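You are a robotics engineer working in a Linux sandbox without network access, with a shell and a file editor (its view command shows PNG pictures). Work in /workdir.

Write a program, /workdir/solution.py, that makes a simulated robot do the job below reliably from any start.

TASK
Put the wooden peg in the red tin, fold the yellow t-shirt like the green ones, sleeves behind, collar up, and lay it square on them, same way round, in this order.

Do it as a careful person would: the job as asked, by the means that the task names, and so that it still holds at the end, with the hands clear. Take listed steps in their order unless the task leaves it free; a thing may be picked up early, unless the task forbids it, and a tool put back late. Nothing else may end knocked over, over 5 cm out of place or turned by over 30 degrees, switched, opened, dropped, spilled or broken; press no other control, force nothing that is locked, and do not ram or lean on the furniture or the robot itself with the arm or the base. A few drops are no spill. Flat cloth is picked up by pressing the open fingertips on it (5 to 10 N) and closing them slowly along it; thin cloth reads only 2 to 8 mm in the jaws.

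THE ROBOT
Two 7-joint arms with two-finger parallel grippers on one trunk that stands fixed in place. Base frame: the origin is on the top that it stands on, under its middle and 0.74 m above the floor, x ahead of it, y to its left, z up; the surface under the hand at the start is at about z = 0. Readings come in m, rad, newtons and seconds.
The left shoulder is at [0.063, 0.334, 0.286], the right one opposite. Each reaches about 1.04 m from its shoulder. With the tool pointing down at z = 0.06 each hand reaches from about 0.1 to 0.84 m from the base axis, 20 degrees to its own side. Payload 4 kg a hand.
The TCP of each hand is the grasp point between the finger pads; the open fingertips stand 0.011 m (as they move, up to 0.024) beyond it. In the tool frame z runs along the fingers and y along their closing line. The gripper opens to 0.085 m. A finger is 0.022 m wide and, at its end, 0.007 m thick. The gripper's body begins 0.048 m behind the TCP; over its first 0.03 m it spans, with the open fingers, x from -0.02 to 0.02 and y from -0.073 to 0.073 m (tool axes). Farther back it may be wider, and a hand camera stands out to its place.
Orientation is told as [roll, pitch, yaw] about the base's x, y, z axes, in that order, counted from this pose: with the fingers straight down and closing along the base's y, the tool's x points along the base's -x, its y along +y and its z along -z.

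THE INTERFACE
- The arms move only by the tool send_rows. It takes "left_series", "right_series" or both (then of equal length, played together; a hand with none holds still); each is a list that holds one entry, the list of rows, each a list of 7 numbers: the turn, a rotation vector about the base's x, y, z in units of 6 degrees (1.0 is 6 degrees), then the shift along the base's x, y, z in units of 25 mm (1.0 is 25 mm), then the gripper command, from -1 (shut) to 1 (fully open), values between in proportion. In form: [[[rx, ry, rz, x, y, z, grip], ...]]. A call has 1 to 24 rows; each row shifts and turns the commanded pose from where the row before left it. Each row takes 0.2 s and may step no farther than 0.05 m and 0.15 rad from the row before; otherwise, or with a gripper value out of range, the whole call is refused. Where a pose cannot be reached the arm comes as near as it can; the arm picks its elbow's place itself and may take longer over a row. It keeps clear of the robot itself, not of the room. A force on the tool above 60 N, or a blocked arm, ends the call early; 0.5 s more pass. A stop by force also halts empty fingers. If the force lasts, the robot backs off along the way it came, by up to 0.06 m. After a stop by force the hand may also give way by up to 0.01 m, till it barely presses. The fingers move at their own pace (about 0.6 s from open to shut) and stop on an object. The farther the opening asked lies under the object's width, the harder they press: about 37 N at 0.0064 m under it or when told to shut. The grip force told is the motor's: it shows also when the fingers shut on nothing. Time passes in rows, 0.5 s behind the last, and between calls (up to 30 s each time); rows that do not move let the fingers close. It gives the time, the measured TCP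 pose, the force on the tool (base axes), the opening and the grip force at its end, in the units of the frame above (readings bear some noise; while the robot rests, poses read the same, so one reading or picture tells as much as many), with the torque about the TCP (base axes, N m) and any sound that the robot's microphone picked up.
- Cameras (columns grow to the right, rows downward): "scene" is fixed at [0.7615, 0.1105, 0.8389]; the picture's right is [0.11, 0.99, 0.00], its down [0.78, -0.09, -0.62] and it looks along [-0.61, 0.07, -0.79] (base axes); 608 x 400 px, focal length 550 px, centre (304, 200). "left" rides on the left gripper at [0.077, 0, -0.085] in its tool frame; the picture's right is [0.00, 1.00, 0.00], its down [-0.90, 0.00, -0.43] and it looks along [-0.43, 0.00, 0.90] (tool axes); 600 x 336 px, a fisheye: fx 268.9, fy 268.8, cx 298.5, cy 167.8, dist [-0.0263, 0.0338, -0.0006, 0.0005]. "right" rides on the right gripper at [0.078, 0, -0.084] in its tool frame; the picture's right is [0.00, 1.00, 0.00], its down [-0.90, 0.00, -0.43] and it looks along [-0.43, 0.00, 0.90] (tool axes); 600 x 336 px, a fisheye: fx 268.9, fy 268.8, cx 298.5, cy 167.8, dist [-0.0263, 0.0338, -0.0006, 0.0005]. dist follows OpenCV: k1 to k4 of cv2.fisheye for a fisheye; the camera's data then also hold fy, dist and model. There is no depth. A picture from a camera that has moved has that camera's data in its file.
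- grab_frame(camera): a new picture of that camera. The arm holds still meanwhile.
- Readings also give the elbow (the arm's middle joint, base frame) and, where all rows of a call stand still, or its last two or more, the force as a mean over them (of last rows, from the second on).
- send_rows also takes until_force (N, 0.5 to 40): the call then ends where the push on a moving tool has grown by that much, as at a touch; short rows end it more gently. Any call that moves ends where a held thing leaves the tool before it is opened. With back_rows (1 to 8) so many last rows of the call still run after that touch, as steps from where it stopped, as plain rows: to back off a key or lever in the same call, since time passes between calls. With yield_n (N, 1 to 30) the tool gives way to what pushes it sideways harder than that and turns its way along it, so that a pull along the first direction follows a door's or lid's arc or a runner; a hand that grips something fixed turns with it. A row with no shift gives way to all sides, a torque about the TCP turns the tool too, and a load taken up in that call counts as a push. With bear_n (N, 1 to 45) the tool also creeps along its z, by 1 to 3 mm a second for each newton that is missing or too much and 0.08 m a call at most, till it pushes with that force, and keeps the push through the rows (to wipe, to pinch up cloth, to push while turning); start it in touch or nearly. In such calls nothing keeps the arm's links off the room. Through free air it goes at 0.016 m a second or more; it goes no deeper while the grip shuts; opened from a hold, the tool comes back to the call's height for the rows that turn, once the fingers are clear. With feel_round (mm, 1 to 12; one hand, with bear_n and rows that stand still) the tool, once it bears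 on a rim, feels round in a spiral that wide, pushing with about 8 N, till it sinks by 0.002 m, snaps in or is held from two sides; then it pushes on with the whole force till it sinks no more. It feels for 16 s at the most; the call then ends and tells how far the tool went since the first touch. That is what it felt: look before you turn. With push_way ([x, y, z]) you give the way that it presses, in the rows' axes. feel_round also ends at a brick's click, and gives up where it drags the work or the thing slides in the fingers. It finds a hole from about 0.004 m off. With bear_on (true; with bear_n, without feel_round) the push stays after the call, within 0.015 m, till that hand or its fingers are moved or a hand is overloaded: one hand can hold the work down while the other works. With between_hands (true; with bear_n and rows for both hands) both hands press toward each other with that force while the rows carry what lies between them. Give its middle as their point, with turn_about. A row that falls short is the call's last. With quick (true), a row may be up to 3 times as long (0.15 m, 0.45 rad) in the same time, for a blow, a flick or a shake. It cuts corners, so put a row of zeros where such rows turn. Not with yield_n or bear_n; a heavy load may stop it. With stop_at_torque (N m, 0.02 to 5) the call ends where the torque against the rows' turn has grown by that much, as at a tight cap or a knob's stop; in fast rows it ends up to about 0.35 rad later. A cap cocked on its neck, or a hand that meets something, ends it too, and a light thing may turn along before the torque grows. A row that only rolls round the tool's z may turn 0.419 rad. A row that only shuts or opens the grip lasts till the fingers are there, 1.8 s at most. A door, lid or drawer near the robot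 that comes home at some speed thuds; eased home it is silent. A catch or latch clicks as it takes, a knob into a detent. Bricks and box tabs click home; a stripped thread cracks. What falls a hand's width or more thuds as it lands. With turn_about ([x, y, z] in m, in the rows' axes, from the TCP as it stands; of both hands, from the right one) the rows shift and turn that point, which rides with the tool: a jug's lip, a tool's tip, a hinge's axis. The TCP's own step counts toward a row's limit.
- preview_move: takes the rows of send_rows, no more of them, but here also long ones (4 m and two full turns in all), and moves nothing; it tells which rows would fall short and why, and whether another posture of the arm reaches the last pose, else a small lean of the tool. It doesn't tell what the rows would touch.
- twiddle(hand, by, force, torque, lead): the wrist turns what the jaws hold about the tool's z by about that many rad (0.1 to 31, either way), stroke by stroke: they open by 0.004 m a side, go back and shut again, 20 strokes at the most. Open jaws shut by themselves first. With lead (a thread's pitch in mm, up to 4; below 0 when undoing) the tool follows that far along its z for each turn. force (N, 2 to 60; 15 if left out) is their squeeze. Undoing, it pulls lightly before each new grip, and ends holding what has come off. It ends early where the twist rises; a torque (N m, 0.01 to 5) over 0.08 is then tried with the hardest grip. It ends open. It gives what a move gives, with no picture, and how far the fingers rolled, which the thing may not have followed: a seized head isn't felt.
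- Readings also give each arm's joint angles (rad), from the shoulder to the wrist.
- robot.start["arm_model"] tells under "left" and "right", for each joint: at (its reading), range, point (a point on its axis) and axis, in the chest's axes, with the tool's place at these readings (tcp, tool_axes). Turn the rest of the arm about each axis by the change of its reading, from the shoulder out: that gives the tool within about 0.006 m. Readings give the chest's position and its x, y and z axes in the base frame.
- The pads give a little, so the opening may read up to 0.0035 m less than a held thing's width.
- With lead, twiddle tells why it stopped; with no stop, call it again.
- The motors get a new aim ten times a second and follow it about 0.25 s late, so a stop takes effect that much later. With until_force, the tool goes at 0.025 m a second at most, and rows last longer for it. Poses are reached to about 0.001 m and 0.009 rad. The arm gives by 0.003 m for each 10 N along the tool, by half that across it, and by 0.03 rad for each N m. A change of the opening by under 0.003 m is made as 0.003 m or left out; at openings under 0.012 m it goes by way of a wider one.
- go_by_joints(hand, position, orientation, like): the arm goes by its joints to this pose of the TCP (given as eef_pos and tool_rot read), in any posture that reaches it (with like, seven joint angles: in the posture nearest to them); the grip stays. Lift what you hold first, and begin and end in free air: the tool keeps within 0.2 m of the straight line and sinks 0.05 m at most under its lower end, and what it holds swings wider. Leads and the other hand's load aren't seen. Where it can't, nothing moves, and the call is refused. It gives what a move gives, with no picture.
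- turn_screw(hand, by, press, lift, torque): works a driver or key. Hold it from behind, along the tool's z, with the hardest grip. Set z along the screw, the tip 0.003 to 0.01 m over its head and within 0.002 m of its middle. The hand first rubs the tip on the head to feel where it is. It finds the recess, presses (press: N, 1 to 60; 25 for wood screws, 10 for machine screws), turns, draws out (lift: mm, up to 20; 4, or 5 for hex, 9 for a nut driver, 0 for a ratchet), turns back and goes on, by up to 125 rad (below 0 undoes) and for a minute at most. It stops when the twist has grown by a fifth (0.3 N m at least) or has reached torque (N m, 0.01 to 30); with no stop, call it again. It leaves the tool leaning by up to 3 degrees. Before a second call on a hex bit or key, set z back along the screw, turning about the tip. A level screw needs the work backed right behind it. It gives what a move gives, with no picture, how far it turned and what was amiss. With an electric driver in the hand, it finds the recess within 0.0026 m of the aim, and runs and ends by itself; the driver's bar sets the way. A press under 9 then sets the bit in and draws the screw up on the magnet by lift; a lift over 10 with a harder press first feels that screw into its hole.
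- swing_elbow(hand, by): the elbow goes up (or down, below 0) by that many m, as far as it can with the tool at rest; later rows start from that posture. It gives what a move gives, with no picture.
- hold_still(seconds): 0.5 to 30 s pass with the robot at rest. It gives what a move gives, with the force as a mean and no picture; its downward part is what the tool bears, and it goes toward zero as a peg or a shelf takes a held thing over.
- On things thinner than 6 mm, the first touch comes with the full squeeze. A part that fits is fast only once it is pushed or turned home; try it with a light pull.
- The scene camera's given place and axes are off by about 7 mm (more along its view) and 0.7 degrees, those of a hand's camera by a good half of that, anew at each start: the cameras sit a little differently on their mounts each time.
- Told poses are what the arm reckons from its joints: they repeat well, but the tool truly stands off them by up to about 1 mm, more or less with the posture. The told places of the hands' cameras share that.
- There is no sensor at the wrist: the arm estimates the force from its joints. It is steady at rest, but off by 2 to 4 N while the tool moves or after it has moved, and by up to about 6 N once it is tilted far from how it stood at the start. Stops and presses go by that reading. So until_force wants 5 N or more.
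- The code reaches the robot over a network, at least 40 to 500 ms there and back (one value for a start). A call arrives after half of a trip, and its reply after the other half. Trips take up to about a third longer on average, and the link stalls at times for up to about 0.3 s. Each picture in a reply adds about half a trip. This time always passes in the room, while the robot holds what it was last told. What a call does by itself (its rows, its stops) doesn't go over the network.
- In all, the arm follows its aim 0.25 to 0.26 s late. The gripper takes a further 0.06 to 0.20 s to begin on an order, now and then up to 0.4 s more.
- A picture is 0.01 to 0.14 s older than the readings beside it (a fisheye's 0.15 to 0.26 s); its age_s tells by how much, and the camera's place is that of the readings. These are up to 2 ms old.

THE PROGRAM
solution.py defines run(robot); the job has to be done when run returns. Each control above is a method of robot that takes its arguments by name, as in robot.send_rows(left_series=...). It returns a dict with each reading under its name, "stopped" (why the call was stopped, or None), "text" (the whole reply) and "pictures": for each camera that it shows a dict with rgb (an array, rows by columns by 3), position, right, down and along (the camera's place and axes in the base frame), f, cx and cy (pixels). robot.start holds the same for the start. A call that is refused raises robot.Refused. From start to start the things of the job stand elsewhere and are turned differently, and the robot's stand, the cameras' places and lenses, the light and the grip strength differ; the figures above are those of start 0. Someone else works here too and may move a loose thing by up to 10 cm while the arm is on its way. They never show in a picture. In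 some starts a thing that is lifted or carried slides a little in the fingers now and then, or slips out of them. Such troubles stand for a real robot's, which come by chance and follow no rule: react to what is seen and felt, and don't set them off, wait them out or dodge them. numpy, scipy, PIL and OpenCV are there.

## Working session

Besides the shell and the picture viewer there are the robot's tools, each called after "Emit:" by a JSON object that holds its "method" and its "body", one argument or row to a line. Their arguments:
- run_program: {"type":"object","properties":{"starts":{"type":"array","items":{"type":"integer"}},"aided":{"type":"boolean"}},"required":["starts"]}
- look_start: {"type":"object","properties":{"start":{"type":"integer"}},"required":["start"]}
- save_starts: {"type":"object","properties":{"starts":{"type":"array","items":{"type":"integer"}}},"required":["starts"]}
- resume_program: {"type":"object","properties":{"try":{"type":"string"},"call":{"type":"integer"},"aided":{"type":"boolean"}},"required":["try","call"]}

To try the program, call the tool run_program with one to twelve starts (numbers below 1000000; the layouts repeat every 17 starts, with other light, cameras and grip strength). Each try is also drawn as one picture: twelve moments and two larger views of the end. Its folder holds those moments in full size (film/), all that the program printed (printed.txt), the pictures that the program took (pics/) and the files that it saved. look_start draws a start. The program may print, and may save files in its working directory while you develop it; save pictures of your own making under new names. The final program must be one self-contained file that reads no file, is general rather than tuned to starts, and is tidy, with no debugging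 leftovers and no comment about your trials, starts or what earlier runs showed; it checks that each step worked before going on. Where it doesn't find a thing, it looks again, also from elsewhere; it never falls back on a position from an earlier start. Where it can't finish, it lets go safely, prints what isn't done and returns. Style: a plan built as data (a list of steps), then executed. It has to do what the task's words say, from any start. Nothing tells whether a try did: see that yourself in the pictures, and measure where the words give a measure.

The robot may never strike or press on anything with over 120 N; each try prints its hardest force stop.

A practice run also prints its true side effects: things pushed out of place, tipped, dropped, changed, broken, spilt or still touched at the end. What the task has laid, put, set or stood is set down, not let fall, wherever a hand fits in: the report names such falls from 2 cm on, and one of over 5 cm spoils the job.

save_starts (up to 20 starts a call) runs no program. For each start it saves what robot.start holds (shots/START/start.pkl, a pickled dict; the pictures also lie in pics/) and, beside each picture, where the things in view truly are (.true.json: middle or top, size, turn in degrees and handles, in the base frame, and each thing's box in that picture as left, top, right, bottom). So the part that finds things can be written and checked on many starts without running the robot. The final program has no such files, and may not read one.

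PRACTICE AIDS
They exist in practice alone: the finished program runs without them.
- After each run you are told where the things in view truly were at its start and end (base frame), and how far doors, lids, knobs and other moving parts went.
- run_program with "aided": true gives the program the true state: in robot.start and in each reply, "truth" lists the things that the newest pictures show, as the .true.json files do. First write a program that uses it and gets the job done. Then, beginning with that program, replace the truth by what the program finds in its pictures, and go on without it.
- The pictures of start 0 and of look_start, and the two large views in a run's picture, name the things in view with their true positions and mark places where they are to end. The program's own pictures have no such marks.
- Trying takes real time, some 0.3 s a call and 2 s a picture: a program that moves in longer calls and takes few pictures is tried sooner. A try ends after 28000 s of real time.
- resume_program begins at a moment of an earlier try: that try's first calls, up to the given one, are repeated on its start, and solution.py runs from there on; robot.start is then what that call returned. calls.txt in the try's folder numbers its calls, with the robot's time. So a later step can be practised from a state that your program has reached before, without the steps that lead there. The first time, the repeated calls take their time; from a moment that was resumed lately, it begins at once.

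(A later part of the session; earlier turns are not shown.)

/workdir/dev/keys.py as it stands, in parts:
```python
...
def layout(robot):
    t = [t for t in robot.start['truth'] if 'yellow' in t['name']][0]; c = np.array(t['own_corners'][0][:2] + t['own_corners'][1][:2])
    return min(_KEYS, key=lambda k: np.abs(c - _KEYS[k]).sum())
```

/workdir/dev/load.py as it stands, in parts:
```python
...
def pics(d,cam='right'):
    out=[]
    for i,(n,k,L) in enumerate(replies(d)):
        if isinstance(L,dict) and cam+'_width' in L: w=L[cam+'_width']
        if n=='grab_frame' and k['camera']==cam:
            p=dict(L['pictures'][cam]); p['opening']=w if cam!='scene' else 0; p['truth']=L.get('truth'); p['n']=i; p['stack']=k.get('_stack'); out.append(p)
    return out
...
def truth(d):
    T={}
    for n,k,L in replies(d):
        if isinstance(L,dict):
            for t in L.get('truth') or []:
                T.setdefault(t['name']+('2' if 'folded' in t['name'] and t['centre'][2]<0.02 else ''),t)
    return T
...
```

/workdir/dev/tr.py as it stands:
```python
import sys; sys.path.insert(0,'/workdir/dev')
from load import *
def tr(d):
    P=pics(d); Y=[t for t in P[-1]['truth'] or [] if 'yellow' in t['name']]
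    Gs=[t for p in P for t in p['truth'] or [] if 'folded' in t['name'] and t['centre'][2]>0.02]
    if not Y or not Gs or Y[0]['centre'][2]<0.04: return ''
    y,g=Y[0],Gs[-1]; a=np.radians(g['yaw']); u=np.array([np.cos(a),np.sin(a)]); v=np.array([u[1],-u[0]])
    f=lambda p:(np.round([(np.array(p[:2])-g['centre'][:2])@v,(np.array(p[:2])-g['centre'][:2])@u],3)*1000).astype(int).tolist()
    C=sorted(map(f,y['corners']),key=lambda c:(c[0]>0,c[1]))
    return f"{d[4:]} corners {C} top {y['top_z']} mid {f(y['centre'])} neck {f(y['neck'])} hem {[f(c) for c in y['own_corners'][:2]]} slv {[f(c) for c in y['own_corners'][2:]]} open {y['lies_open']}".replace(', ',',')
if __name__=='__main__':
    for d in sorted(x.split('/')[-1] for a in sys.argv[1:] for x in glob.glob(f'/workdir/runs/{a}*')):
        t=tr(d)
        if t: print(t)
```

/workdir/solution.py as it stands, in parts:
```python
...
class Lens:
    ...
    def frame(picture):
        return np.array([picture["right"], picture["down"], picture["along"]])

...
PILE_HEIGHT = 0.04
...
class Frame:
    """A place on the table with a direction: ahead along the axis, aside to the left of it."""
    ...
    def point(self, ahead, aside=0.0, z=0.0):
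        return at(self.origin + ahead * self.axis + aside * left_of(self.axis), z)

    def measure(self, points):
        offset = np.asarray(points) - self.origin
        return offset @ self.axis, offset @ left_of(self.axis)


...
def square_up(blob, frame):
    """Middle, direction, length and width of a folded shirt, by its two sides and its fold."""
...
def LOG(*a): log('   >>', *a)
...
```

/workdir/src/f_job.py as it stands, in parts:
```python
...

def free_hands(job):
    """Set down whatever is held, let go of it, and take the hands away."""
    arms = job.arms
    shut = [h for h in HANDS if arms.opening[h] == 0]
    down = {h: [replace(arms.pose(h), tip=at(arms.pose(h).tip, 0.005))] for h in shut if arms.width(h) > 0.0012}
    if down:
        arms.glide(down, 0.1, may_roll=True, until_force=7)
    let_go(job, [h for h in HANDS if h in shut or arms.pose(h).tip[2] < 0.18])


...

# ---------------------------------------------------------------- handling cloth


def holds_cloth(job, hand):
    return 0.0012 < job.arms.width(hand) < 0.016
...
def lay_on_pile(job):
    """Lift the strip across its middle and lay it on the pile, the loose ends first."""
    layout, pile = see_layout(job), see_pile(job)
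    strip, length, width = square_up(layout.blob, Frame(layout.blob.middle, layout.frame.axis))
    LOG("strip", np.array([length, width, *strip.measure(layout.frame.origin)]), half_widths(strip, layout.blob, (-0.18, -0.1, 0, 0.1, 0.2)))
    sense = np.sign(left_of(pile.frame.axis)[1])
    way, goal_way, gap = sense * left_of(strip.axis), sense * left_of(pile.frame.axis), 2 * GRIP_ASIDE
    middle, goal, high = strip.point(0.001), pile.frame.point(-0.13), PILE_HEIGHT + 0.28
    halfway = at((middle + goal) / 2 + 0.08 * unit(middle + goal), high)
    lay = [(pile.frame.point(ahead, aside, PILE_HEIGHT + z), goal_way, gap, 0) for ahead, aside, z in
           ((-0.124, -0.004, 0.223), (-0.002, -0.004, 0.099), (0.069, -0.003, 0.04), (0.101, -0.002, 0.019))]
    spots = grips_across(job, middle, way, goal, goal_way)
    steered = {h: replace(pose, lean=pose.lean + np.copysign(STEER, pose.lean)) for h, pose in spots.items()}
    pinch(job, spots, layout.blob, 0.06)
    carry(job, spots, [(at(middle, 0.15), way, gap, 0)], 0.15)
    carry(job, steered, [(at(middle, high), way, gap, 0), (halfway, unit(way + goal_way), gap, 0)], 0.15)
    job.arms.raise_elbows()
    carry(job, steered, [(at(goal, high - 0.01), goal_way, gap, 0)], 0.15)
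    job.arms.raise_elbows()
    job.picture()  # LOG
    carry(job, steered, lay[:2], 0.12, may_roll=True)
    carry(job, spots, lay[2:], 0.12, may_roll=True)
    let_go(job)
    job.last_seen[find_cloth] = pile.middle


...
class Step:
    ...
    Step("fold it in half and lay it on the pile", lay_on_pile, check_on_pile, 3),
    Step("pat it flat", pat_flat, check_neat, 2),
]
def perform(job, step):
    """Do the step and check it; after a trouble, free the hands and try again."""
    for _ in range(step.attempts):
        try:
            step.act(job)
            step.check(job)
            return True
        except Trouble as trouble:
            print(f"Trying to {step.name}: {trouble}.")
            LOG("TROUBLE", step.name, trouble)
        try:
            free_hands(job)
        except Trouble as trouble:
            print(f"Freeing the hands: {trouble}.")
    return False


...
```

```bash
cd /workdir; python3 dev/tr.py 019; python3 dev/res.py 019; grep -h ">> collar" runs/019_*/log.txt | sed 's/np.float64//g' | cut -c1-110; grep -H -E "STOP" runs/019_*/log.txt | grep -v set_peg | cut -c1-130
```

```text
start143 corners [[-101,-117],[-105,107],[112,-94],[115,96]] top 0.077 mid [4,-4] neck [-118,13] hem [[-100,-55],[-100,42]] slv [[-44,-34],[-60,-9]] open 0.29
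start144 corners [[-100,-112],[-104,107],[114,-97],[107,91]] top 0.073 mid [4,-4] neck [-116,-5] hem [[-108,-43],[-76,83]] slv [[-62,-28],[-32,9]] open 0.28
start145 corners [[-99,-111],[-108,98],[115,-95],[111,92]] top 0.074 mid [5,-7] neck [-116,-10] hem [[-95,-36],[-95,45]] slv [[-47,-27],[-31,4]] open 0.28
start146 corners [[-98,-107],[-110,104],[113,-94],[111,86]] top 0.078 mid [5,-5] neck [-119,4] hem [[-98,-63],[-98,55]] slv [[-58,-27],[-42,9]] open 0.28
start147 corners [[-99,-113],[-102,110],[113,-96],[112,89]] top 0.074 mid [9,-1] neck [-116,-1] hem [[-93,-38],[-90,44]] slv [[-51,-16],[-30,-8]] open 0.28
start148 corners [[-97,-110],[-105,102],[113,-98],[115,98]] top 0.078 mid [9,-2] neck [-115,1] hem [[-105,-54],[-108,37]] slv [[-29,-11],[-18,-14]] open 0.27
start149 corners [[-112,-98],[-103,119],[112,-102],[107,91]] top 0.076 mid [3,-4] neck [-120,8] hem [[-87,-40],[-85,38]] slv [[-56,-27],[-50,16]] open 0.28
start150 corners [[-104,-99],[-101,114],[118,-98],[118,98]] top 0.072 mid [10,1] neck [-115,2] hem [[-99,-27],[-94,36]] slv [[-53,-16],[-19,20]] open 0.29
start154 corners [[-104,-99],[-100,113],[111,-103],[118,98]] top 0.076 mid [7,2] neck [-113,16] hem [[-100,-49],[-96,62]] slv [[-45,-22],[-43,4]] open 0.28
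start155 corners [[-93,-116],[-114,80],[116,-100],[111,93]] top 0.076 mid [7,-4] neck [-114,-13] hem [[-103,-44],[-73,44]] slv [[-50,-10],[-38,-9]] open 0.27
start158 corners [[-85,-116],[-100,102],[121,-96],[116,97]] top 0.073 mid [11,-2] neck [-107,0] hem [[-102,-30],[-109,53]] slv [[-45,-26],[-43,-6]] open 0.28
start159 corners [[-85,-111],[-100,110],[122,-89],[116,98]] top 0.079 mid [11,0] neck [-112,8] hem [[-90,-61],[-101,49]] slv [[-35,-42],[-32,21]] open 0.28
143:  [-0.124  0.123 -0.12   0.111] [[119,110],[118,106],[111,102],[101,99],[97,96]]
144:  [-0.124  0.121 -0.112  0.111] [[111,106],[111,109],[109,102],[105,97],[103,89]]
145:  [-0.124  0.121 -0.115  0.101] [[111,96],[113,100],[113,98],[106,95],[101,93]]
146:  [-0.124  0.119 -0.112  0.1  ] [[109,99],[111,98],[107,96],[100,95],[95,90]]
147:  [-0.122  0.121 -0.113  0.112] [[108,111],[111,110],[110,105],[105,99],[101,88]]
148:  [-0.123  0.123 -0.11   0.102] [[110,99],[109,102],[105,100],[102,97],[103,98]]
149:  [-0.125  0.12  -0.112  0.111] [[107,111],[111,107],[107,100],[102,96],[101,90]]
150:  [-0.118  0.125 -0.104  0.11 ] [[101,109],[103,108],[103,105],[102,100],[100,95]]
154:  [-0.122  0.123 -0.107  0.112] [[103,111],[105,109],[106,110],[101,105],[104,100]]
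155:  [-0.123  0.12  -0.113  0.102] [[111,91],[110,101],[108,100],[102,96],[101,93]]
158:  [-0.119  0.126 -0.116  0.105] [[104,104],[115,104],[113,101],[105,97],[99,92]]
159:  [-0.118  0.124 -0.112  0.106] [[108,105],[105,106],[104,104],[100,98],[93,98]]
   >> collar 0.01883805760111812 (((-0.12004444529526945), (0.011983959279930614)), (0.998363845866852))
   >> collar 0.010713607109838277 (((-0.12193097445908288), (-0.005965270676491367)), (0.9997576415405516))
   >> collar 0.014824163807560284 (((-0.11899749415897896), (-0.013087701358888393)), (0.9976764726039833))
   >> collar 0.012530839479620845 (((-0.12168623870143118), (0.0035531988495145664)), (0.9997569333422188))
   >> collar 0.01205994915300708 (((-0.11998543843435397), (-0.0009633945145118935)), (0.99965537806494))
   >> collar 0.009991271866272203 (((-0.12085297037823337), (-0.0005191119442790833)), (0.9997439090434314))
   >> collar 0.011682273330839904 (((-0.12379608943554654), (0.005915831846620893)), (0.9999962466950112))
   >> collar 0.012140306928159317 (((-0.11718631190955595), (0.0014253877176300387)), (0.9999972188787978))
   >> collar 0.01136665831692213 (((-0.11896935621541596), (0.015613696323146704)), (0.9991393957037921))
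   >> collar 0.012253692066383992 (((-0.12186399325114369), (-0.011089714803012128)), (0.9999784781900569))
   >> collar 0.015310389700513363 (((-0.11582276403643474), (-0.0007302332002448087)), (0.999313189666689))
   >> collar 0.012147629219214237 (((-0.1165053990920438), (0.007620563038570915)), (0.9998840839681128))
```

View /workdir/view/s.png

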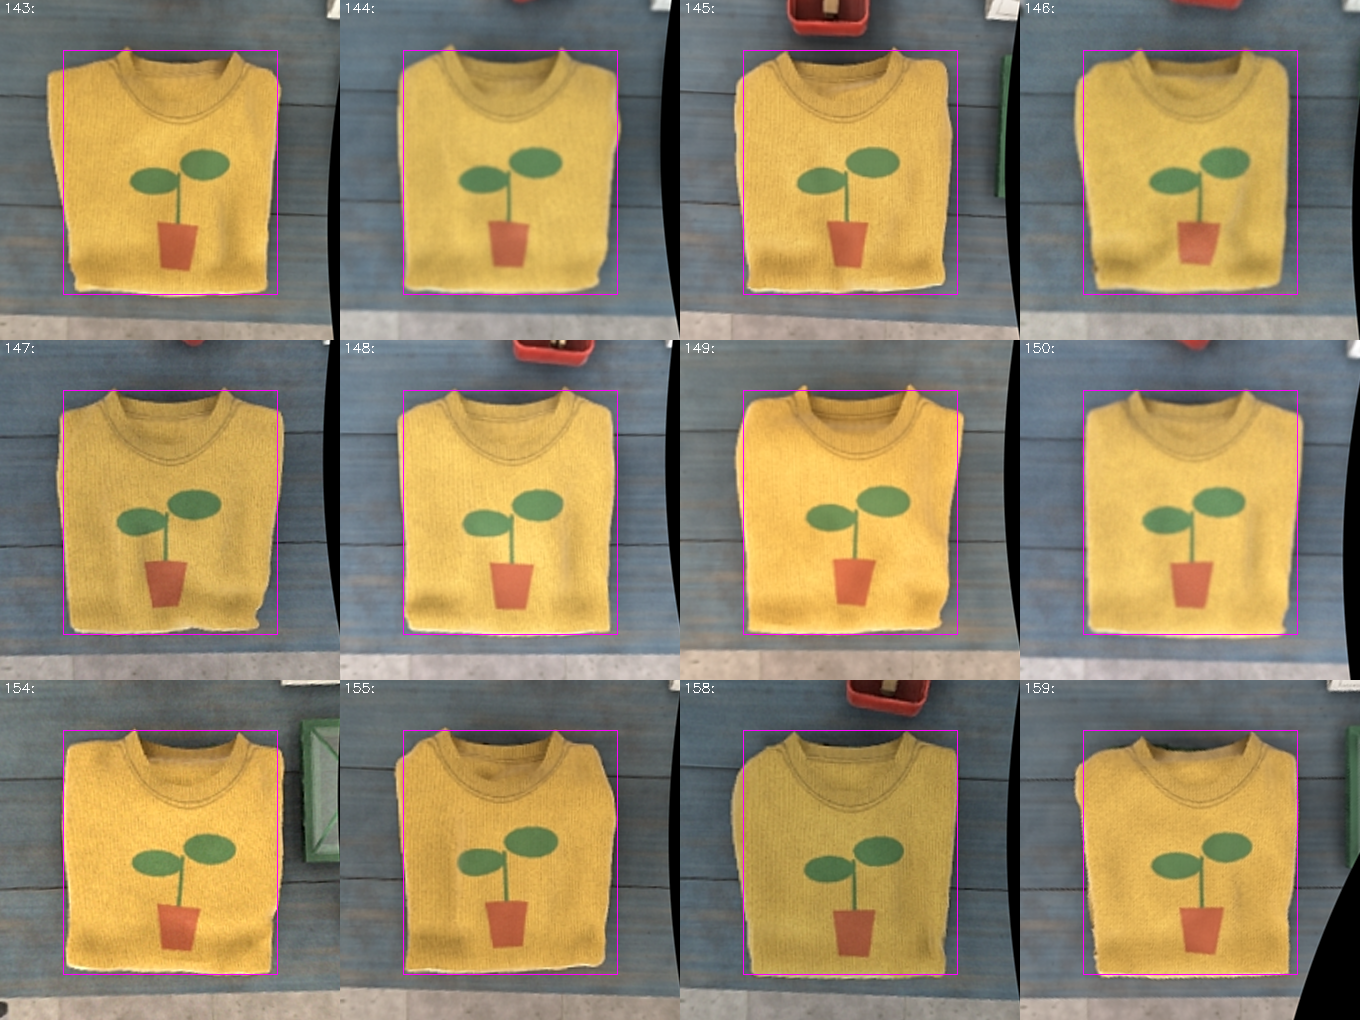

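```bash
cd /workdir; for d in runs/019_*; do echo "${d:13} $(grep '>> strip' $d/log.txt | tail -1 | cut -c13-) -> $(grep '>> result' $d/log.txt | sed 's/.*\] \[\[/[[/' | tr '\n' ' ')"; done; python3 - <<'E'
import sys; sys.path.insert(0,'/workdir/dev')
from load import *
T=truth('019_start143')
for k in T:
    if 'folded' in k or 'tin' in k: print(T[k])
P=pics('019_start143'); print([t for t in P[-1]['truth'] if 'yellow' in t['name']])
E
```

```text
t143 [ 0.4907  0.1944 -0.2437  0.0026] [[94,97],[96,96],[96,98],[98,99],[100,98]] -> [[120,107],[119,104],[112,99],[103,97],[96,95]] [[119,110],[118,106],[111,102],[101,99],[97,96]] 
t144 [ 0.4893  0.201  -0.2427  0.008 ] [[101,104],[100,100],[101,100],[101,101],[101,98]] -> [[109,104],[110,107],[108,99],[105,96],[104,88]] [[111,106],[111,109],[109,102],[105,97],[103,89]] 
t145 [ 0.4896  0.2027 -0.2428  0.0048] [[104,103],[100,100],[102,101],[102,102],[102,101]] -> [[110,95],[112,98],[111,98],[106,94],[100,92]] [[111,96],[113,100],[113,98],[106,95],[101,93]] 
t146 [ 0.4881  0.1968 -0.2417  0.0072] [[98,99],[95,97],[99,97],[100,101],[100,102]] -> [[111,96],[112,95],[106,94],[100,94],[94,88]] [[109,99],[111,98],[107,96],[100,95],[95,90]] 
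t147 [ 0.4905  0.1963 -0.2433  0.0075] [[101,103],[99,99],[97,98],[98,99],[97,98]] -> [[108,111],[111,110],[109,104],[104,98],[100,87]] [[108,111],[111,110],[110,105],[105,99],[101,88]] 
t148 [ 0.495   0.2075 -0.2452  0.0014] [[107,105],[103,103],[104,104],[104,104],[102,107]] -> [[110,100],[109,102],[106,100],[103,97],[103,98]] [[110,99],[109,102],[105,100],[102,97],[103,98]] 
t149 [ 0.4985  0.1979 -0.2484  0.0025] [[102,103],[99,98],[98,98],[99,99],[99,99]] -> [[107,110],[111,105],[108,98],[102,95],[100,90]] [[107,111],[111,107],[107,100],[102,96],[101,90]] 
t150 [ 0.4907  0.2002 -0.2445 -0.0027] [[105,102],[100,99],[99,100],[100,100],[100,100]] -> [[103,109],[103,108],[103,105],[102,99],[100,94]] [[101,109],[103,108],[103,105],[102,100],[100,95]] 
t154 [ 0.4908  0.2045 -0.2445  0.0072] [[100,105],[101,102],[103,102],[102,102],[100,101]] -> [[103,112],[105,111],[104,110],[100,105],[102,100]] [[103,111],[105,109],[106,110],[101,105],[104,100]] 
t155 [ 0.4937  0.2013 -0.2439  0.0017] [[100,99],[100,100],[101,100],[102,102],[102,103]] -> [[110,91],[110,104],[107,100],[102,96],[101,92]] [[111,91],[110,101],[108,100],[102,96],[101,93]] 
t158 [ 0.4937  0.1987 -0.2444  0.0049] [[99,103],[100,99],[99,98],[99,100],[101,104]] -> [[105,105],[116,104],[113,101],[105,97],[99,92]] [[104,104],[115,104],[113,101],[105,97],[99,92]] 
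t159 [ 0.4903  0.1951 -0.2444  0.0036] [[96,95],[95,95],[96,97],[100,100],[101,104]] -> [[108,104],[109,105],[104,103],[100,98],[93,97]] [[108,105],[105,106],[104,104],[100,98],[93,98]] 
{'name': 'tin', 'top': [0.365, 0.349, 0.004], 'size': [0.079, 0.134], 'yaw': 48.0}
{'name': 'red tin', 'centre': [0.365, 0.349, 0.02], 'size': [0.085, 0.14, 0.04], 'yaw': 48.0, 'tilt': 0, 'foot_top_z': [0.0, 0.04]}
{'name': 'folded green t-shirt', 'centre': [0.569, 0.145, 0.031], 'size': [0.215, 0.244, 0.021], 'yaw': 47.0, 'tilt': 0, 'foot_top_z': [0.021, 0.041]}
{'name': 'folded green t-shirt', 'centre': [0.568, 0.14, 0.01], 'size': [0.215, 0.244, 0.021], 'yaw': 44.0, 'tilt': 0, 'foot_top_z': [-0.002, 0.022]}
{'name': 'pothos cutting', 'centre': [0.817, 0.273, 0.052], 'size': [0.055, 0.063, 0.104], 'yaw': 45.0, 'tilt': 0, 'foot_top_z': [0.0, 0.104]}
{'name': 'mint cutting', 'centre': [0.894, 0.35, 0.056], 'size': [0.055, 0.068, 0.111], 'yaw': 45.0, 'tilt': 0, 'foot_top_z': [0.0, 0.111]}
[{'name': 'yellow gardening t-shirt', 'centre': [0.569, 0.139, 0.054], 'corners': [[0.719, 0.137, 0.063], [0.565, 0.295, 0.049], [0.415, 0.128, 0.062], [0.587, 0.0, 0.057]], 'top_z': 0.077, 'own_corners': [[0.458, 0.173, 0.048], [0.524, 0.244, 0.048], [0.514, 0.15, 0.056], [0.519, 0.179, 0.047]], 'lies_open': 0.29, 'neck': [0.492, 0.235, 0.043]}]
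```

```bash
cd /workdir; python3 - <<'E'
p='src/f_job.py'; s=open(p).read()
s=s.replace('''    lay = [(pile.frame.point(ahead, aside, PILE_HEIGHT + z), goal_way, gap, 0) for ahead, aside, z in
           ((-0.124, -0.004, 0.223), (-0.002, -0.004, 0.099), (0.069, -0.003, 0.04), (0.101, -0.002, 0.019))]
''','''    lay = [(pile.frame.point(ahead, -0.0015, PILE_HEIGHT + z), goal_way, gap, 0) for ahead, z in
           ((-0.124, 0.223), (-0.002, 0.099), (0.069, 0.04), (0.101, 0.019))]
''')
s=s.replace('''    strip, length, width = square_up(layout.blob, Frame(layout.blob.middle, layout.frame.axis))
    LOG("strip", np.array([length, width, *strip.measure(layout.frame.origin)]), half_widths''','''    strip = square_up(layout.blob, Frame(layout.blob.middle, layout.frame.axis))[0]
    LOG("strip", np.array([*strip.measure(layout.frame.origin)]), half_widths''')
s=s.replace('''Step("pat it flat", pat_flat''','''Step("leave it flat and square on the pile", pat_flat''')
s=s.replace('''    """Do the step and check it; after a trouble, free the hands and try again."""
    for _ in range(step.attempts):
        try:
            step.act(job)
            step.check(job)
            return True
        except Trouble as trouble:''','''    """Do the step and check it; after a trouble, free the hands and try again."""
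    troubles = (Trouble, job.robot.Refused, ValueError)     # the last: a measurement came out empty
    for _ in range(step.attempts):
        try:
            step.act(job)
            step.check(job)
            return True
        except troubles as trouble:''')
s=s.replace('''            free_hands(job)
        except Trouble as trouble:''','''            free_hands(job)
        except troubles as trouble:''')
s=s.replace('''# ---------------------------------------------------------------- handling cloth


''','''# ---------------------------------------------------------------- handling cloth

''')
open(p,'w').write(s)
E
cat > dev/final.py <<'E'
import glob,ast
parts=[''.join(l for l in open(f) if 'LOG' not in l).strip('\n') for f in sorted(glob.glob('/workdir/src/*.py'))]
s='\n\n\n'.join(parts)+'\n'; ast.parse(s); open('/workdir/solution.py','w').write(s)
import re,collections
names=collections.Counter(re.findall(r'[A-Za-z_]\w*',s))
T=ast.parse(s)
for n in ast.walk(T):
    if isinstance(n,(ast.FunctionDef,ast.ClassDef)) and names[n.name]<2: print('unused def',n.name)
    if isinstance(n,ast.Name) and isinstance(n.ctx,ast.Store) and names[n.id]<2: print('unused name',n.id)
    if isinstance(n,ast.Attribute) and isinstance(n.ctx,ast.Store) and names[n.attr]<2: print('unused attr',n.attr)
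    if isinstance(n,ast.alias) and names[n.asname or n.name]<2: print('unused import',n.name)
    if isinstance(n,ast.FunctionDef):
        st={x.id for x in ast.walk(n) if isinstance(x,ast.Name) and isinstance(x.ctx,ast.Store)}|{a.arg for a in n.args.args}
        ld={x.id for x in ast.walk(n) if isinstance(x,ast.Name) and isinstance(x.ctx,ast.Load)}
        if st-ld-{'_','self'}: print('unused local in',n.name,st-ld-{'_','self'})
for i,l in enumerate(s.split('\n'),1):
    if len(l)>120: print('long',i,len(l))
print(s.count('\n'),'lines')
E
python3 dev/final.py; grep -n -i -E "truth|open\(|debug|start [0-9]|trial|tried|earlier|print\(" solution.py; sed -n 1,20p solution.py; tail -52 solution.py
```

```text
unused def run
1202 lines
1188:            print(f"Trying to {step.name}: {trouble}.")
1192:            print(f"Freeing the hands: {trouble}.")
1200:            print("Not done:", "; ".join(step.name for step in PLAN[number:]) + ".")
1202:    print("Done: the peg is in the tin and the t-shirt lies folded on the pile.")
"""Put the peg in the tin, then fold the yellow t-shirt and lay it on the green ones.

The shirt stays face up throughout.  Each side is folded behind by lifting the shirt
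along the fold line and laying it down over the hanging side; the strip is then lifted
across its middle and laid on the pile, so that its lower half comes to lie behind.
"""
from contextlib import suppress
from dataclasses import dataclass, replace
from itertools import product
from typing import Callable

import cv2
import numpy as np
from scipy.ndimage import map_coordinates
from scipy.optimize import least_squares
from scipy.spatial.transform import Rotation

UP = np.array([0.0, 0.0, 1.0])
HANDS = ("left", "right")
OTHER = {"left": "right", "right": "left"}
    frame, (cloth, off) = job.pile.frame, see_folded(job)
    if off > 0.025:
        raise Trouble(f"an edge of the t-shirt lies {100 * off:.1f} cm off the pile's")
    collar = find_collar(cloth.chart, cloth)
    if collar is None or collar.axis @ frame.axis < 0.9 or abs(frame.measure(collar.origin)[1]) > 0.03:
        raise Trouble("the collar does not show where the pile's does")


# ---------------------------------------------------------------- the plan

@dataclass
class Step:
    name: str
    act: Callable       # both take the job, and raise Trouble where something is amiss
    check: Callable
    attempts: int


PLAN = [
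    Step("look over the table", survey, check_table_known, 2),
    Step("put the peg in the tin", put_peg_in_tin, check_peg_in_tin, 8),
    Step("lay the t-shirt out with one side behind", fold_first_side, see_layout, 4),
    Step("fold its other side behind", fold_wide_side, check_sides_behind, 4),
    Step("fold it in half and lay it on the pile", lay_on_pile, check_on_pile, 3),
    Step("leave it flat and square on the pile", pat_flat, check_neat, 2),
]


def perform(job, step):
    """Do the step and check it; after a trouble, free the hands and try again."""
    troubles = (Trouble, job.robot.Refused, ValueError)     # the last: a measurement came out empty
    for _ in range(step.attempts):
        try:
            step.act(job)
            step.check(job)
            return True
        except troubles as trouble:
            print(f"Trying to {step.name}: {trouble}.")
        try:
            free_hands(job)
        except troubles as trouble:
            print(f"Freeing the hands: {trouble}.")
    return False


def run(robot):
    job = Job(robot)
    for number, step in enumerate(PLAN):
        if not perform(job, step):
            print("Not done:", "; ".join(step.name for step in PLAN[number:]) + ".")
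            return
    print("Done: the peg is in the tin and the t-shirt lies folded on the pile.")
```

Emit:
{"method": "run_program", "body": {
  "starts": [5100,5101,5102,5103,5104,5105,5106,5107,5108,5109,5110,5111]
}}

```text
start 5100: the program ran to its end; ended at 315 s after 123 calls; force stops 0; side effects: none; picture: runs/020_start5100/film.png
truly, at the start (base frame, m): wooden peg middle [0.297, 0.252, 0.008], turned -31.0 degrees; tin top [0.368, 0.364, 0.004], turned 47.0 degrees; yellow gardening t-shirt middle [0.229, -0.096, 0.011], its own corners (two of the hem, then the upper outer ends) [[0.492, -0.066, 0.004], [0.204, 0.131, 0.002], [0.158, 0.005, 0.001], [0.221, -0.265, 0.019]], the middle of its top edge [0.075, -0.173, 0.002], 62% lying open; red tin middle [0.368, 0.364, 0.02], turned 47.0 degrees; folded green t-shirt middle [0.517, 0.162, 0.031], turned 48.0 degrees; leaflet middle [0.609, 0.65, 0.133], turned 45.0 degrees; folded green t-shirt middle [0.515, 0.157, 0.01], turned 45.0 degrees; case roof middle [0.707, 0.439, 0.045], turned 45.0 degrees
truly, at the end (base frame, m): wooden peg middle [0.37, 0.368, 0.012], turned -42.0 degrees; tin top [0.368, 0.364, 0.004], turned 47.0 degrees; yellow gardening t-shirt middle [0.519, 0.157, 0.054], its own corners (two of the hem, then the upper outer ends) [[0.42, 0.206, 0.048], [0.492, 0.28, 0.046], [0.474, 0.19, 0.067], [0.476, 0.197, 0.051]], the middle of its top edge [0.433, 0.24, 0.043], 29% lying open; folded green t-shirt middle [0.517, 0.162, 0.031], turned 48.0 degrees; folded green t-shirt middle [0.515, 0.157, 0.01], turned 45.0 degrees; red tin middle [0.368, 0.364, 0.02], turned 47.0 degrees
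Done: the peg is in the tin and the t-shirt lies folded on the pile.

start 5101: the program ran to its end; ended at 324 s after 125 calls; force stops 0; side effects: none; picture: runs/020_start5101/film.png
truly, at the start (base frame, m): wooden peg middle [0.298, 0.262, 0.008], turned 156.0 degrees; tin top [0.361, 0.405, 0.004], turned 57.0 degrees; yellow gardening t-shirt middle [0.228, -0.094, 0.011], its own corners (two of the hem, then the upper outer ends) [[0.491, -0.066, 0.004], [0.204, 0.133, 0.002], [0.157, 0.007, 0.001], [0.219, -0.262, 0.019]], the middle of its top edge [0.074, -0.17, 0.002], 62% lying open; leaflet middle [0.609, 0.65, 0.133], turned 45.0 degrees; red tin middle [0.361, 0.405, 0.02], turned 57.0 degrees; case roof middle [0.707, 0.439, 0.045], turned 45.0 degrees; folded green t-shirt middle [0.568, 0.207, 0.031], turned 44.0 degrees; folded green t-shirt middle [0.569, 0.204, 0.01], turned 41.0 degrees; pothos cutting middle [0.781, 0.308, 0.052], turned 45.0 degrees; mint cutting middle [0.859, 0.386, 0.056], turned 45.0 degrees
truly, at the end (base frame, m): wooden peg middle [0.362, 0.41, 0.012], turned 146.0 degrees; tin top [0.358, 0.401, 0.004], turned 57.0 degrees; yellow gardening t-shirt middle [0.58, 0.205, 0.055], its own corners (two of the hem, then the upper outer ends) [[0.483, 0.251, 0.05], [0.535, 0.302, 0.052], [0.518, 0.223, 0.057], [0.543, 0.241, 0.047]], the middle of its top edge [0.506, 0.307, 0.043], 29% lying open; folded green t-shirt middle [0.568, 0.207, 0.031], turned 44.0 degrees; folded green t-shirt middle [0.569, 0.204, 0.01], turned 41.0 degrees; pothos cutting middle [0.781, 0.308, 0.052], turned 45.0 degrees; red tin middle [0.358, 0.401, 0.02], turned 57.0 degrees; case roof middle [0.707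, 0.439, 0.045], turned 45.0 degrees
Done: the peg is in the tin and the t-shirt lies folded on the pile.

start 5102: the program ran to its end; ended at 345 s after 127 calls; force stops 0; side effects: none; picture: runs/020_start5102/film.png
truly, at the start (base frame, m): wooden peg middle [0.279, 0.239, 0.008], turned 105.0 degrees; tin top [0.363, 0.405, 0.004], turned 50.0 degrees; yellow gardening t-shirt middle [0.204, -0.094, 0.011], its own corners (two of the hem, then the upper outer ends) [[0.468, -0.081, 0.004], [0.192, 0.133, 0.002], [0.138, 0.01, 0.001], [0.185, -0.262, 0.019]], the middle of its top edge [0.045, -0.163, 0.002], 62% lying open; leaflet middle [0.609, 0.65, 0.133], turned 45.0 degrees; folded green t-shirt middle [0.537, 0.174, 0.031], turned 46.0 degrees; red tin middle [0.363, 0.405, 0.02], turned 50.0 degrees; folded green t-shirt middle [0.536, 0.169, 0.01], turned 44.0 degrees; case roof middle [0.707, 0.438, 0.045], turned 45.0 degrees
truly, at the end (base frame, m): wooden peg middle [0.367, 0.407, 0.012], turned 140.0 degrees; tin top [0.359, 0.4, 0.004], turned 50.0 degrees; yellow gardening t-shirt middle [0.541, 0.167, 0.054], its own corners (two of the hem, then the upper outer ends) [[0.439, 0.214, 0.049], [0.496, 0.238, 0.063], [0.505, 0.172, 0.059], [0.509, 0.219, 0.055]], the middle of its top edge [0.459, 0.254, 0.043], 28% lying open; folded green t-shirt middle [0.537, 0.174, 0.031], turned 46.0 degrees; folded green t-shirt middle [0.536, 0.169, 0.01], turned 44.0 degrees
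Done: the peg is in the tin and the t-shirt lies folded on the pile.

start 5103: the program ran to its end; ended at 341 s after 126 calls; force stops 0; side effects: none; picture: runs/020_start5103/film.png
truly, at the start (base frame, m): wooden peg middle [0.239, 0.291, 0.008], turned -147.0 degrees; tin top [0.329, 0.404, 0.004], turned 41.0 degrees; yellow gardening t-shirt middle [0.221, -0.095, 0.011], its own corners (two of the hem, then the upper outer ends) [[0.483, -0.058, 0.004], [0.19, 0.131, 0.002], [0.147, 0.004, 0.001], [0.218, -0.264, 0.019]], the middle of its top edge [0.07, -0.177, 0.002], 62% lying open; folded green t-shirt middle [0.496, 0.148, 0.031], turned 47.0 degrees; red tin middle [0.329, 0.404, 0.02], turned 41.0 degrees; folded green t-shirt middle [0.495, 0.143, 0.01], turned 44.0 degrees; leaflet middle [0.609, 0.65, 0.133], turned 45.0 degrees; case roof middle [0.707, 0.439, 0.045], turned 45.0 degrees
truly, at the end (base frame, m): wooden peg middle [0.334, 0.41, 0.012], turned -48.0 degrees; tin top [0.329, 0.404, 0.004], turned 41.0 degrees; yellow gardening t-shirt middle [0.499, 0.144, 0.055], its own corners (two of the hem, then the upper outer ends) [[0.385, 0.189, 0.046], [0.458, 0.236, 0.056], [0.461, 0.18, 0.057], [0.472, 0.173, 0.05]], the middle of its top edge [0.41, 0.227, 0.042], 27% lying open; folded green t-shirt middle [0.496, 0.148, 0.031], turned 47.0 degrees; folded green t-shirt middle [0.495, 0.143, 0.01], turned 44.0 degrees
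Done: the peg is in the tin and the t-shirt lies folded on the pile.

start 5104: the program ran to its end; ended at 293 s after 126 calls; force stops 0; side effects: none; picture: runs/020_start5104/film.png
truly, at the start (base frame, m): wooden peg middle [0.222, 0.266, 0.008], turned 131.0 degrees; tin top [0.354, 0.384, 0.004], turned 64.0 degrees; yellow gardening t-shirt middle [0.188, -0.077, 0.011], its own corners (two of the hem, then the upper outer ends) [[0.448, -0.026, 0.004], [0.145, 0.147, 0.002], [0.109, 0.018, 0.001], [0.194, -0.245, 0.019]], the middle of its top edge [0.041, -0.166, 0.002], 62% lying open; red tin middle [0.354, 0.384, 0.02], turned 64.0 degrees; folded green t-shirt middle [0.524, 0.17, 0.031], turned 45.0 degrees; folded green t-shirt middle [0.524, 0.166, 0.01], turned 42.0 degrees; leaflet middle [0.609, 0.65, 0.133], turned 45.0 degrees; case roof middle [0.707, 0.438, 0.045], turned 45.0 degrees
truly, at the end (base frame, m): wooden peg middle [0.353, 0.389, 0.012], turned 155.0 degrees; tin top [0.354, 0.384, 0.004], turned 64.0 degrees; yellow gardening t-shirt middle [0.53, 0.159, 0.054], its own corners (two of the hem, then the upper outer ends) [[0.423, 0.207, 0.046], [0.492, 0.264, 0.058], [0.51, 0.188, 0.046], [0.496, 0.168, 0.056]], the middle of its top edge [0.446, 0.249, 0.043], 28% lying open; folded green t-shirt middle [0.524, 0.17, 0.031], turned 45.0 degrees; folded green t-shirt middle [0.524, 0.166, 0.01], turned 42.0 degrees; red tin middle [0.354, 0.384, 0.02], turned 64.0 degrees
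Done: the peg is in the tin and the t-shirt lies folded on the pile.

start 5105: the program ran to its end; ended at 323 s after 125 calls; force stops 0; side effects: none; picture: runs/020_start5105/film.png
truly, at the start (base frame, m): wooden peg middle [0.308, 0.214, 0.008], turned 62.0 degrees; tin top [0.392, 0.355, 0.004], turned 37.0 degrees; yellow gardening t-shirt middle [0.236, -0.095, 0.011], its own corners (two of the hem, then the upper outer ends) [[0.496, -0.046, 0.004], [0.194, 0.129, 0.002], [0.158, 0.0, 0.001], [0.241, -0.264, 0.019]], the middle of its top edge [0.089, -0.184, 0.002], 62% lying open; red tin middle [0.392, 0.355, 0.02], turned 37.0 degrees; leaflet middle [0.609, 0.65, 0.133], turned 45.0 degrees; folded green t-shirt middle [0.525, 0.164, 0.031], turned 47.0 degrees; folded green t-shirt middle [0.524, 0.159, 0.01], turned 45.0 degrees; case roof middle [0.707, 0.439, 0.045], turned 45.0 degrees
truly, at the end (base frame, m): wooden peg middle [0.394, 0.358, 0.012], turned 127.0 degrees; tin top [0.392, 0.355, 0.004], turned 37.0 degrees; yellow gardening t-shirt middle [0.536, 0.164, 0.054], its own corners (two of the hem, then the upper outer ends) [[0.434, 0.21, 0.048], [0.486, 0.267, 0.054], [0.475, 0.186, 0.053], [0.496, 0.188, 0.047]], the middle of its top edge [0.457, 0.258, 0.044], 28% lying open; folded green t-shirt middle [0.525, 0.164, 0.031], turned 47.0 degrees; folded green t-shirt middle [0.524, 0.159, 0.01], turned 45.0 degrees; red tin middle [0.392, 0.355, 0.02], turned 37.0 degrees
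Done: the peg is in the tin and the t-shirt lies folded on the pile.

start 5106: the program ran to its end; ended at 314 s after 122 calls; force stops 0; side effects: none; picture: runs/020_start5106/film.png
truly, at the start (base frame, m): wooden peg middle [0.161, 0.187, 0.008], turned -120.0 degrees; tin top [0.005, 0.218, 0.004], turned 87.0 degrees; yellow gardening t-shirt middle [0.311, -0.14, 0.011], its own corners (two of the hem, then the upper outer ends) [[0.476, 0.067, 0.004], [0.133, 0.002, 0.002], [0.19, -0.12, 0.001], [0.426, -0.264, 0.019]], the middle of its top edge [0.258, -0.304, 0.002], 62% lying open; folded green t-shirt middle [0.351, 0.319, 0.031], turned 89.0 degrees; folded green t-shirt middle [0.353, 0.317, 0.01], turned 87.0 degrees; pothos cutting middle [0.435, 0.57, 0.052], turned 90.0 degrees; case roof middle [0.29, 0.61, 0.045], turned 90.0 degrees
truly, at the end (base frame, m): wooden peg middle [0.001, 0.222, 0.012], turned -3.0 degrees; tin top [0.005, 0.218, 0.004], turned 87.0 degrees; yellow gardening t-shirt middle [0.358, 0.311, 0.055], its own corners (two of the hem, then the upper outer ends) [[0.258, 0.261, 0.049], [0.261, 0.387, 0.045], [0.299, 0.28, 0.062], [0.31, 0.333, 0.048]], the middle of its top edge [0.236, 0.319, 0.043], 27% lying open; folded green t-shirt middle [0.351, 0.319, 0.031], turned 89.0 degrees; folded green t-shirt middle [0.353, 0.317, 0.01], turned 87.0 degrees
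Done: the peg is in the tin and the t-shirt lies folded on the pile.

start 5107: the program ran to its end; ended at 350 s after 127 calls; force stops 0; side effects: none; picture: runs/020_start5107/film.png
truly, at the start (base frame, m): wooden peg middle [0.248, 0.27, 0.008], turned 140.0 degrees; tin top [0.365, 0.349, 0.004], turned 48.0 degrees; yellow gardening t-shirt middle [0.194, -0.088, 0.011], its own corners (two of the hem, then the upper outer ends) [[0.458, -0.073, 0.004], [0.181, 0.139, 0.002], [0.129, 0.016, 0.001], [0.177, -0.256, 0.019]], the middle of its top edge [0.037, -0.157, 0.002], 62% lying open; red tin middle [0.365, 0.349, 0.02], turned 48.0 degrees; folded green t-shirt middle [0.569, 0.145, 0.031], turned 47.0 degrees; folded green t-shirt middle [0.568, 0.14, 0.01], turned 44.0 degrees; leaflet middle [0.644, 0.614, 0.133], turned 45.0 degrees
truly, at the end (base frame, m): wooden peg middle [0.365, 0.351, 0.012], turned 137.0 degrees; tin top [0.365, 0.349, 0.004], turned 48.0 degrees; yellow gardening t-shirt middle [0.57, 0.139, 0.054], its own corners (two of the hem, then the upper outer ends) [[0.472, 0.185, 0.054], [0.547, 0.25, 0.059], [0.505, 0.164, 0.058], [0.523, 0.185, 0.055]], the middle of its top edge [0.492, 0.23, 0.043], 28% lying open; folded green t-shirt middle [0.569, 0.145, 0.031], turned 47.0 degrees; folded green t-shirt middle [0.568, 0.14, 0.01], turned 44.0 degrees
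Done: the peg is in the tin and the t-shirt lies folded on the pile.

start 5108: the program ran to its end; ended at 306 s after 125 calls; force stops 0; side effects: none; picture: runs/020_start5108/film.png
truly, at the start (base frame, m): wooden peg middle [0.173, 0.259, 0.008], turned 149.0 degrees; tin top [0.372, 0.391, 0.004], turned 63.0 degrees; yellow gardening t-shirt middle [0.195, -0.076, 0.011], its own corners (two of the hem, then the upper outer ends) [[0.449, -0.001, 0.004], [0.13, 0.142, 0.002], [0.107, 0.01, 0.001], [0.217, -0.244, 0.019]], the middle of its top edge [0.057, -0.18, 0.002], 62% lying open; red tin middle [0.372, 0.391, 0.02], turned 63.0 degrees; leaflet middle [0.609, 0.65, 0.133], turned 45.0 degrees; folded green t-shirt middle [0.548, 0.187, 0.031], turned 46.0 degrees; folded green t-shirt middle [0.548, 0.182, 0.01], turned 44.0 degrees; case roof middle [0.707, 0.439, 0.045], turned 45.0 degrees; pothos cutting middle [0.781, 0.308, 0.052], turned 45.0 degrees
truly, at the end (base frame, m): wooden peg middle [0.373, 0.402, 0.012], turned 154.0 degrees; tin top [0.372, 0.392, 0.004], turned 63.0 degrees; yellow gardening t-shirt middle [0.559, 0.184, 0.053], its own corners (two of the hem, then the upper outer ends) [[0.455, 0.229, 0.048], [0.512, 0.294, 0.048], [0.496, 0.207, 0.051], [0.526, 0.226, 0.048]], the middle of its top edge [0.472, 0.27, 0.043], 28% lying open; folded green t-shirt middle [0.548, 0.187, 0.031], turned 46.0 degrees; folded green t-shirt middle [0.548, 0.182, 0.01], turned 44.0 degrees; red tin middle [0.372, 0.392, 0.02], turned 63.0 degrees; pothos cutting middle [0.781, 0.308, 0.052], turned 45.0 degrees
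Done: the peg is in the tin and the t-shirt lies folded on the pile.

start 5109: the program ran to its end; ended at 317 s after 126 calls; force stops 0; side effects: none; picture: runs/020_start5109/film.png
truly, at the start (base frame, m): wooden peg middle [0.234, 0.288, 0.008], turned 171.0 degrees; tin top [0.371, 0.335, 0.004], turned 47.0 degrees; yellow gardening t-shirt middle [0.191, -0.09, 0.011], its own corners (two of the hem, then the upper outer ends) [[0.455, -0.071, 0.004], [0.175, 0.137, 0.002], [0.124, 0.013, 0.001], [0.176, -0.258, 0.019]], the middle of its top edge [0.034, -0.161, 0.002], 62% lying open; leaflet middle [0.609, 0.65, 0.133], turned 45.0 degrees; folded green t-shirt middle [0.553, 0.199, 0.031], turned 48.0 degrees; folded green t-shirt middle [0.552, 0.194, 0.01], turned 45.0 degrees; red tin middle [0.371, 0.335, 0.02], turned 47.0 degrees; case roof middle [0.707, 0.439, 0.045], turned 45.0 degrees
truly, at the end (base frame, m): wooden peg middle [0.373, 0.339, 0.012], turned 137.0 degrees; tin top [0.371, 0.335, 0.004], turned 47.0 degrees; yellow gardening t-shirt middle [0.559, 0.194, 0.054], its own corners (two of the hem, then the upper outer ends) [[0.455, 0.242, 0.047], [0.514, 0.283, 0.046], [0.502, 0.225, 0.058], [0.52, 0.198, 0.05]], the middle of its top edge [0.472, 0.28, 0.043], 28% lying open; folded green t-shirt middle [0.553, 0.199, 0.031], turned 48.0 degrees; folded green t-shirt middle [0.552, 0.194, 0.01], turned 45.0 degrees; red tin middle [0.371, 0.335, 0.02], turned 47.0 degrees; pothos cutting middle [0.781, 0.308, 0.052], turned 45.0 degrees
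Done: the peg is in the tin and the t-shirt lies folded on the pile.

start 5110: the program ran to its end; ended at 308 s after 125 calls; force stops 0; side effects: none; picture: runs/020_start5110/film.png
truly, at the start (base frame, m): wooden peg middle [0.262, 0.241, 0.008], turned -86.0 degrees; tin top [0.404, 0.341, 0.004], turned 39.0 degrees; yellow gardening t-shirt middle [0.192, -0.092, 0.011], its own corners (two of the hem, then the upper outer ends) [[0.446, -0.018, 0.004], [0.129, 0.127, 0.002], [0.105, -0.005, 0.001], [0.213, -0.259, 0.019]], the middle of its top edge [0.054, -0.194, 0.002], 62% lying open; red tin middle [0.404, 0.341, 0.02], turned 39.0 degrees; folded green t-shirt middle [0.573, 0.142, 0.031], turned 46.0 degrees; folded green t-shirt middle [0.572, 0.138, 0.01], turned 43.0 degrees; leaflet middle [0.644, 0.615, 0.133], turned 45.0 degrees; case roof middle [0.742, 0.403, 0.045], turned 45.0 degrees
truly, at the end (base frame, m): wooden peg middle [0.406, 0.345, 0.012], turned -50.0 degrees; tin top [0.402, 0.339, 0.004], turned 39.0 degrees; yellow gardening t-shirt middle [0.58, 0.141, 0.054], its own corners (two of the hem, then the upper outer ends) [[0.476, 0.189, 0.048], [0.551, 0.266, 0.05], [0.525, 0.165, 0.054], [0.543, 0.168, 0.047]], the middle of its top edge [0.497, 0.233, 0.042], 28% lying open; folded green t-shirt middle [0.573, 0.142, 0.031], turned 46.0 degrees; folded green t-shirt middle [0.572, 0.138, 0.01], turned 43.0 degrees; red tin middle [0.402, 0.339, 0.02], turned 39.0 degrees
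Done: the peg is in the tin and the t-shirt lies folded on the pile.

start 5111: the program ran to its end; ended at 304 s after 127 calls; force stops 0; side effects: none; picture: runs/020_start5111/film.png
truly, at the start (base frame, m): wooden peg middle [0.252, 0.222, 0.008], turned -113.0 degrees; tin top [0.381, 0.392, 0.004], turned 6.0 degrees; yellow gardening t-shirt middle [0.211, -0.104, 0.011], its own corners (two of the hem, then the upper outer ends) [[0.472, -0.063, 0.004], [0.176, 0.121, 0.002], [0.135, -0.006, 0.001], [0.21, -0.273, 0.019]], the middle of its top edge [0.06, -0.188, 0.002], 62% lying open; red tin middle [0.381, 0.392, 0.02], turned 6.0 degrees; leaflet middle [0.609, 0.65, 0.133], turned 45.0 degrees; folded green t-shirt middle [0.534, 0.174, 0.031], turned 44.0 degrees; case roof middle [0.707, 0.438, 0.045], turned 45.0 degrees; folded green t-shirt middle [0.535, 0.17, 0.01], turned 42.0 degrees; pothos cutting middle [0.781, 0.308, 0.052], turned 45.0 degrees
truly, at the end (base frame, m): wooden peg middle [0.383, 0.397, 0.012], turned -84.0 degrees; tin top [0.381, 0.392, 0.004], turned 6.0 degrees; yellow gardening t-shirt middle [0.537, 0.165, 0.054], its own corners (two of the hem, then the upper outer ends) [[0.415, 0.202, 0.046], [0.49, 0.263, 0.052], [0.49, 0.178, 0.057], [0.527, 0.202, 0.047]], the middle of its top edge [0.461, 0.264, 0.043], 29% lying open; folded green t-shirt middle [0.535, 0.174, 0.031], turned 44.0 degrees; folded green t-shirt middle [0.535, 0.17, 0.01], turned 42.0 degrees; red tin middle [0.381, 0.392, 0.02], turned 6.0 degrees
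Done: the peg is in the tin and the t-shirt lies folded on the pile.
```

```bash
cd /workdir; cp solution.py /tmp/solution_020.py; ls runs/020_start5100 ; ls runs/020_start5100/pics | tail -6; cat runs/020_start5100/pics/$(ls runs/020_start5100/pics | grep json | tail -1); echo; cat runs/020_start5100/printed.txt; tail -3 runs/020_start5100/calls.txt | cut -c1-200
```

```text
calls.txt
film
film.png
pics
printed.txt
solution.py
117_right.json
117_right.png
140_right.json
140_right.png
152_right.json
152_right.png
{"position": [0.5127, 0.1627, 0.4496], "right": [0.7413, -0.6711, 0.005], "down": [-0.6518, -0.7183, 0.2433], "along": [-0.1598, -0.1837, -0.9699], "f": 268.9, "cx": 298.5, "cy": 167.8, "fy": 268.8, "dist": [-0.0263, 0.0338, -0.0006, 0.0005], "model": "fisheye", "age_s": 0.23}
Done: the peg is in the tin and the t-shirt lies folded on the pile.
121 308.9 s send_rows
122 314.9 s go_by_joints
123 315.2 s grab_frame
```

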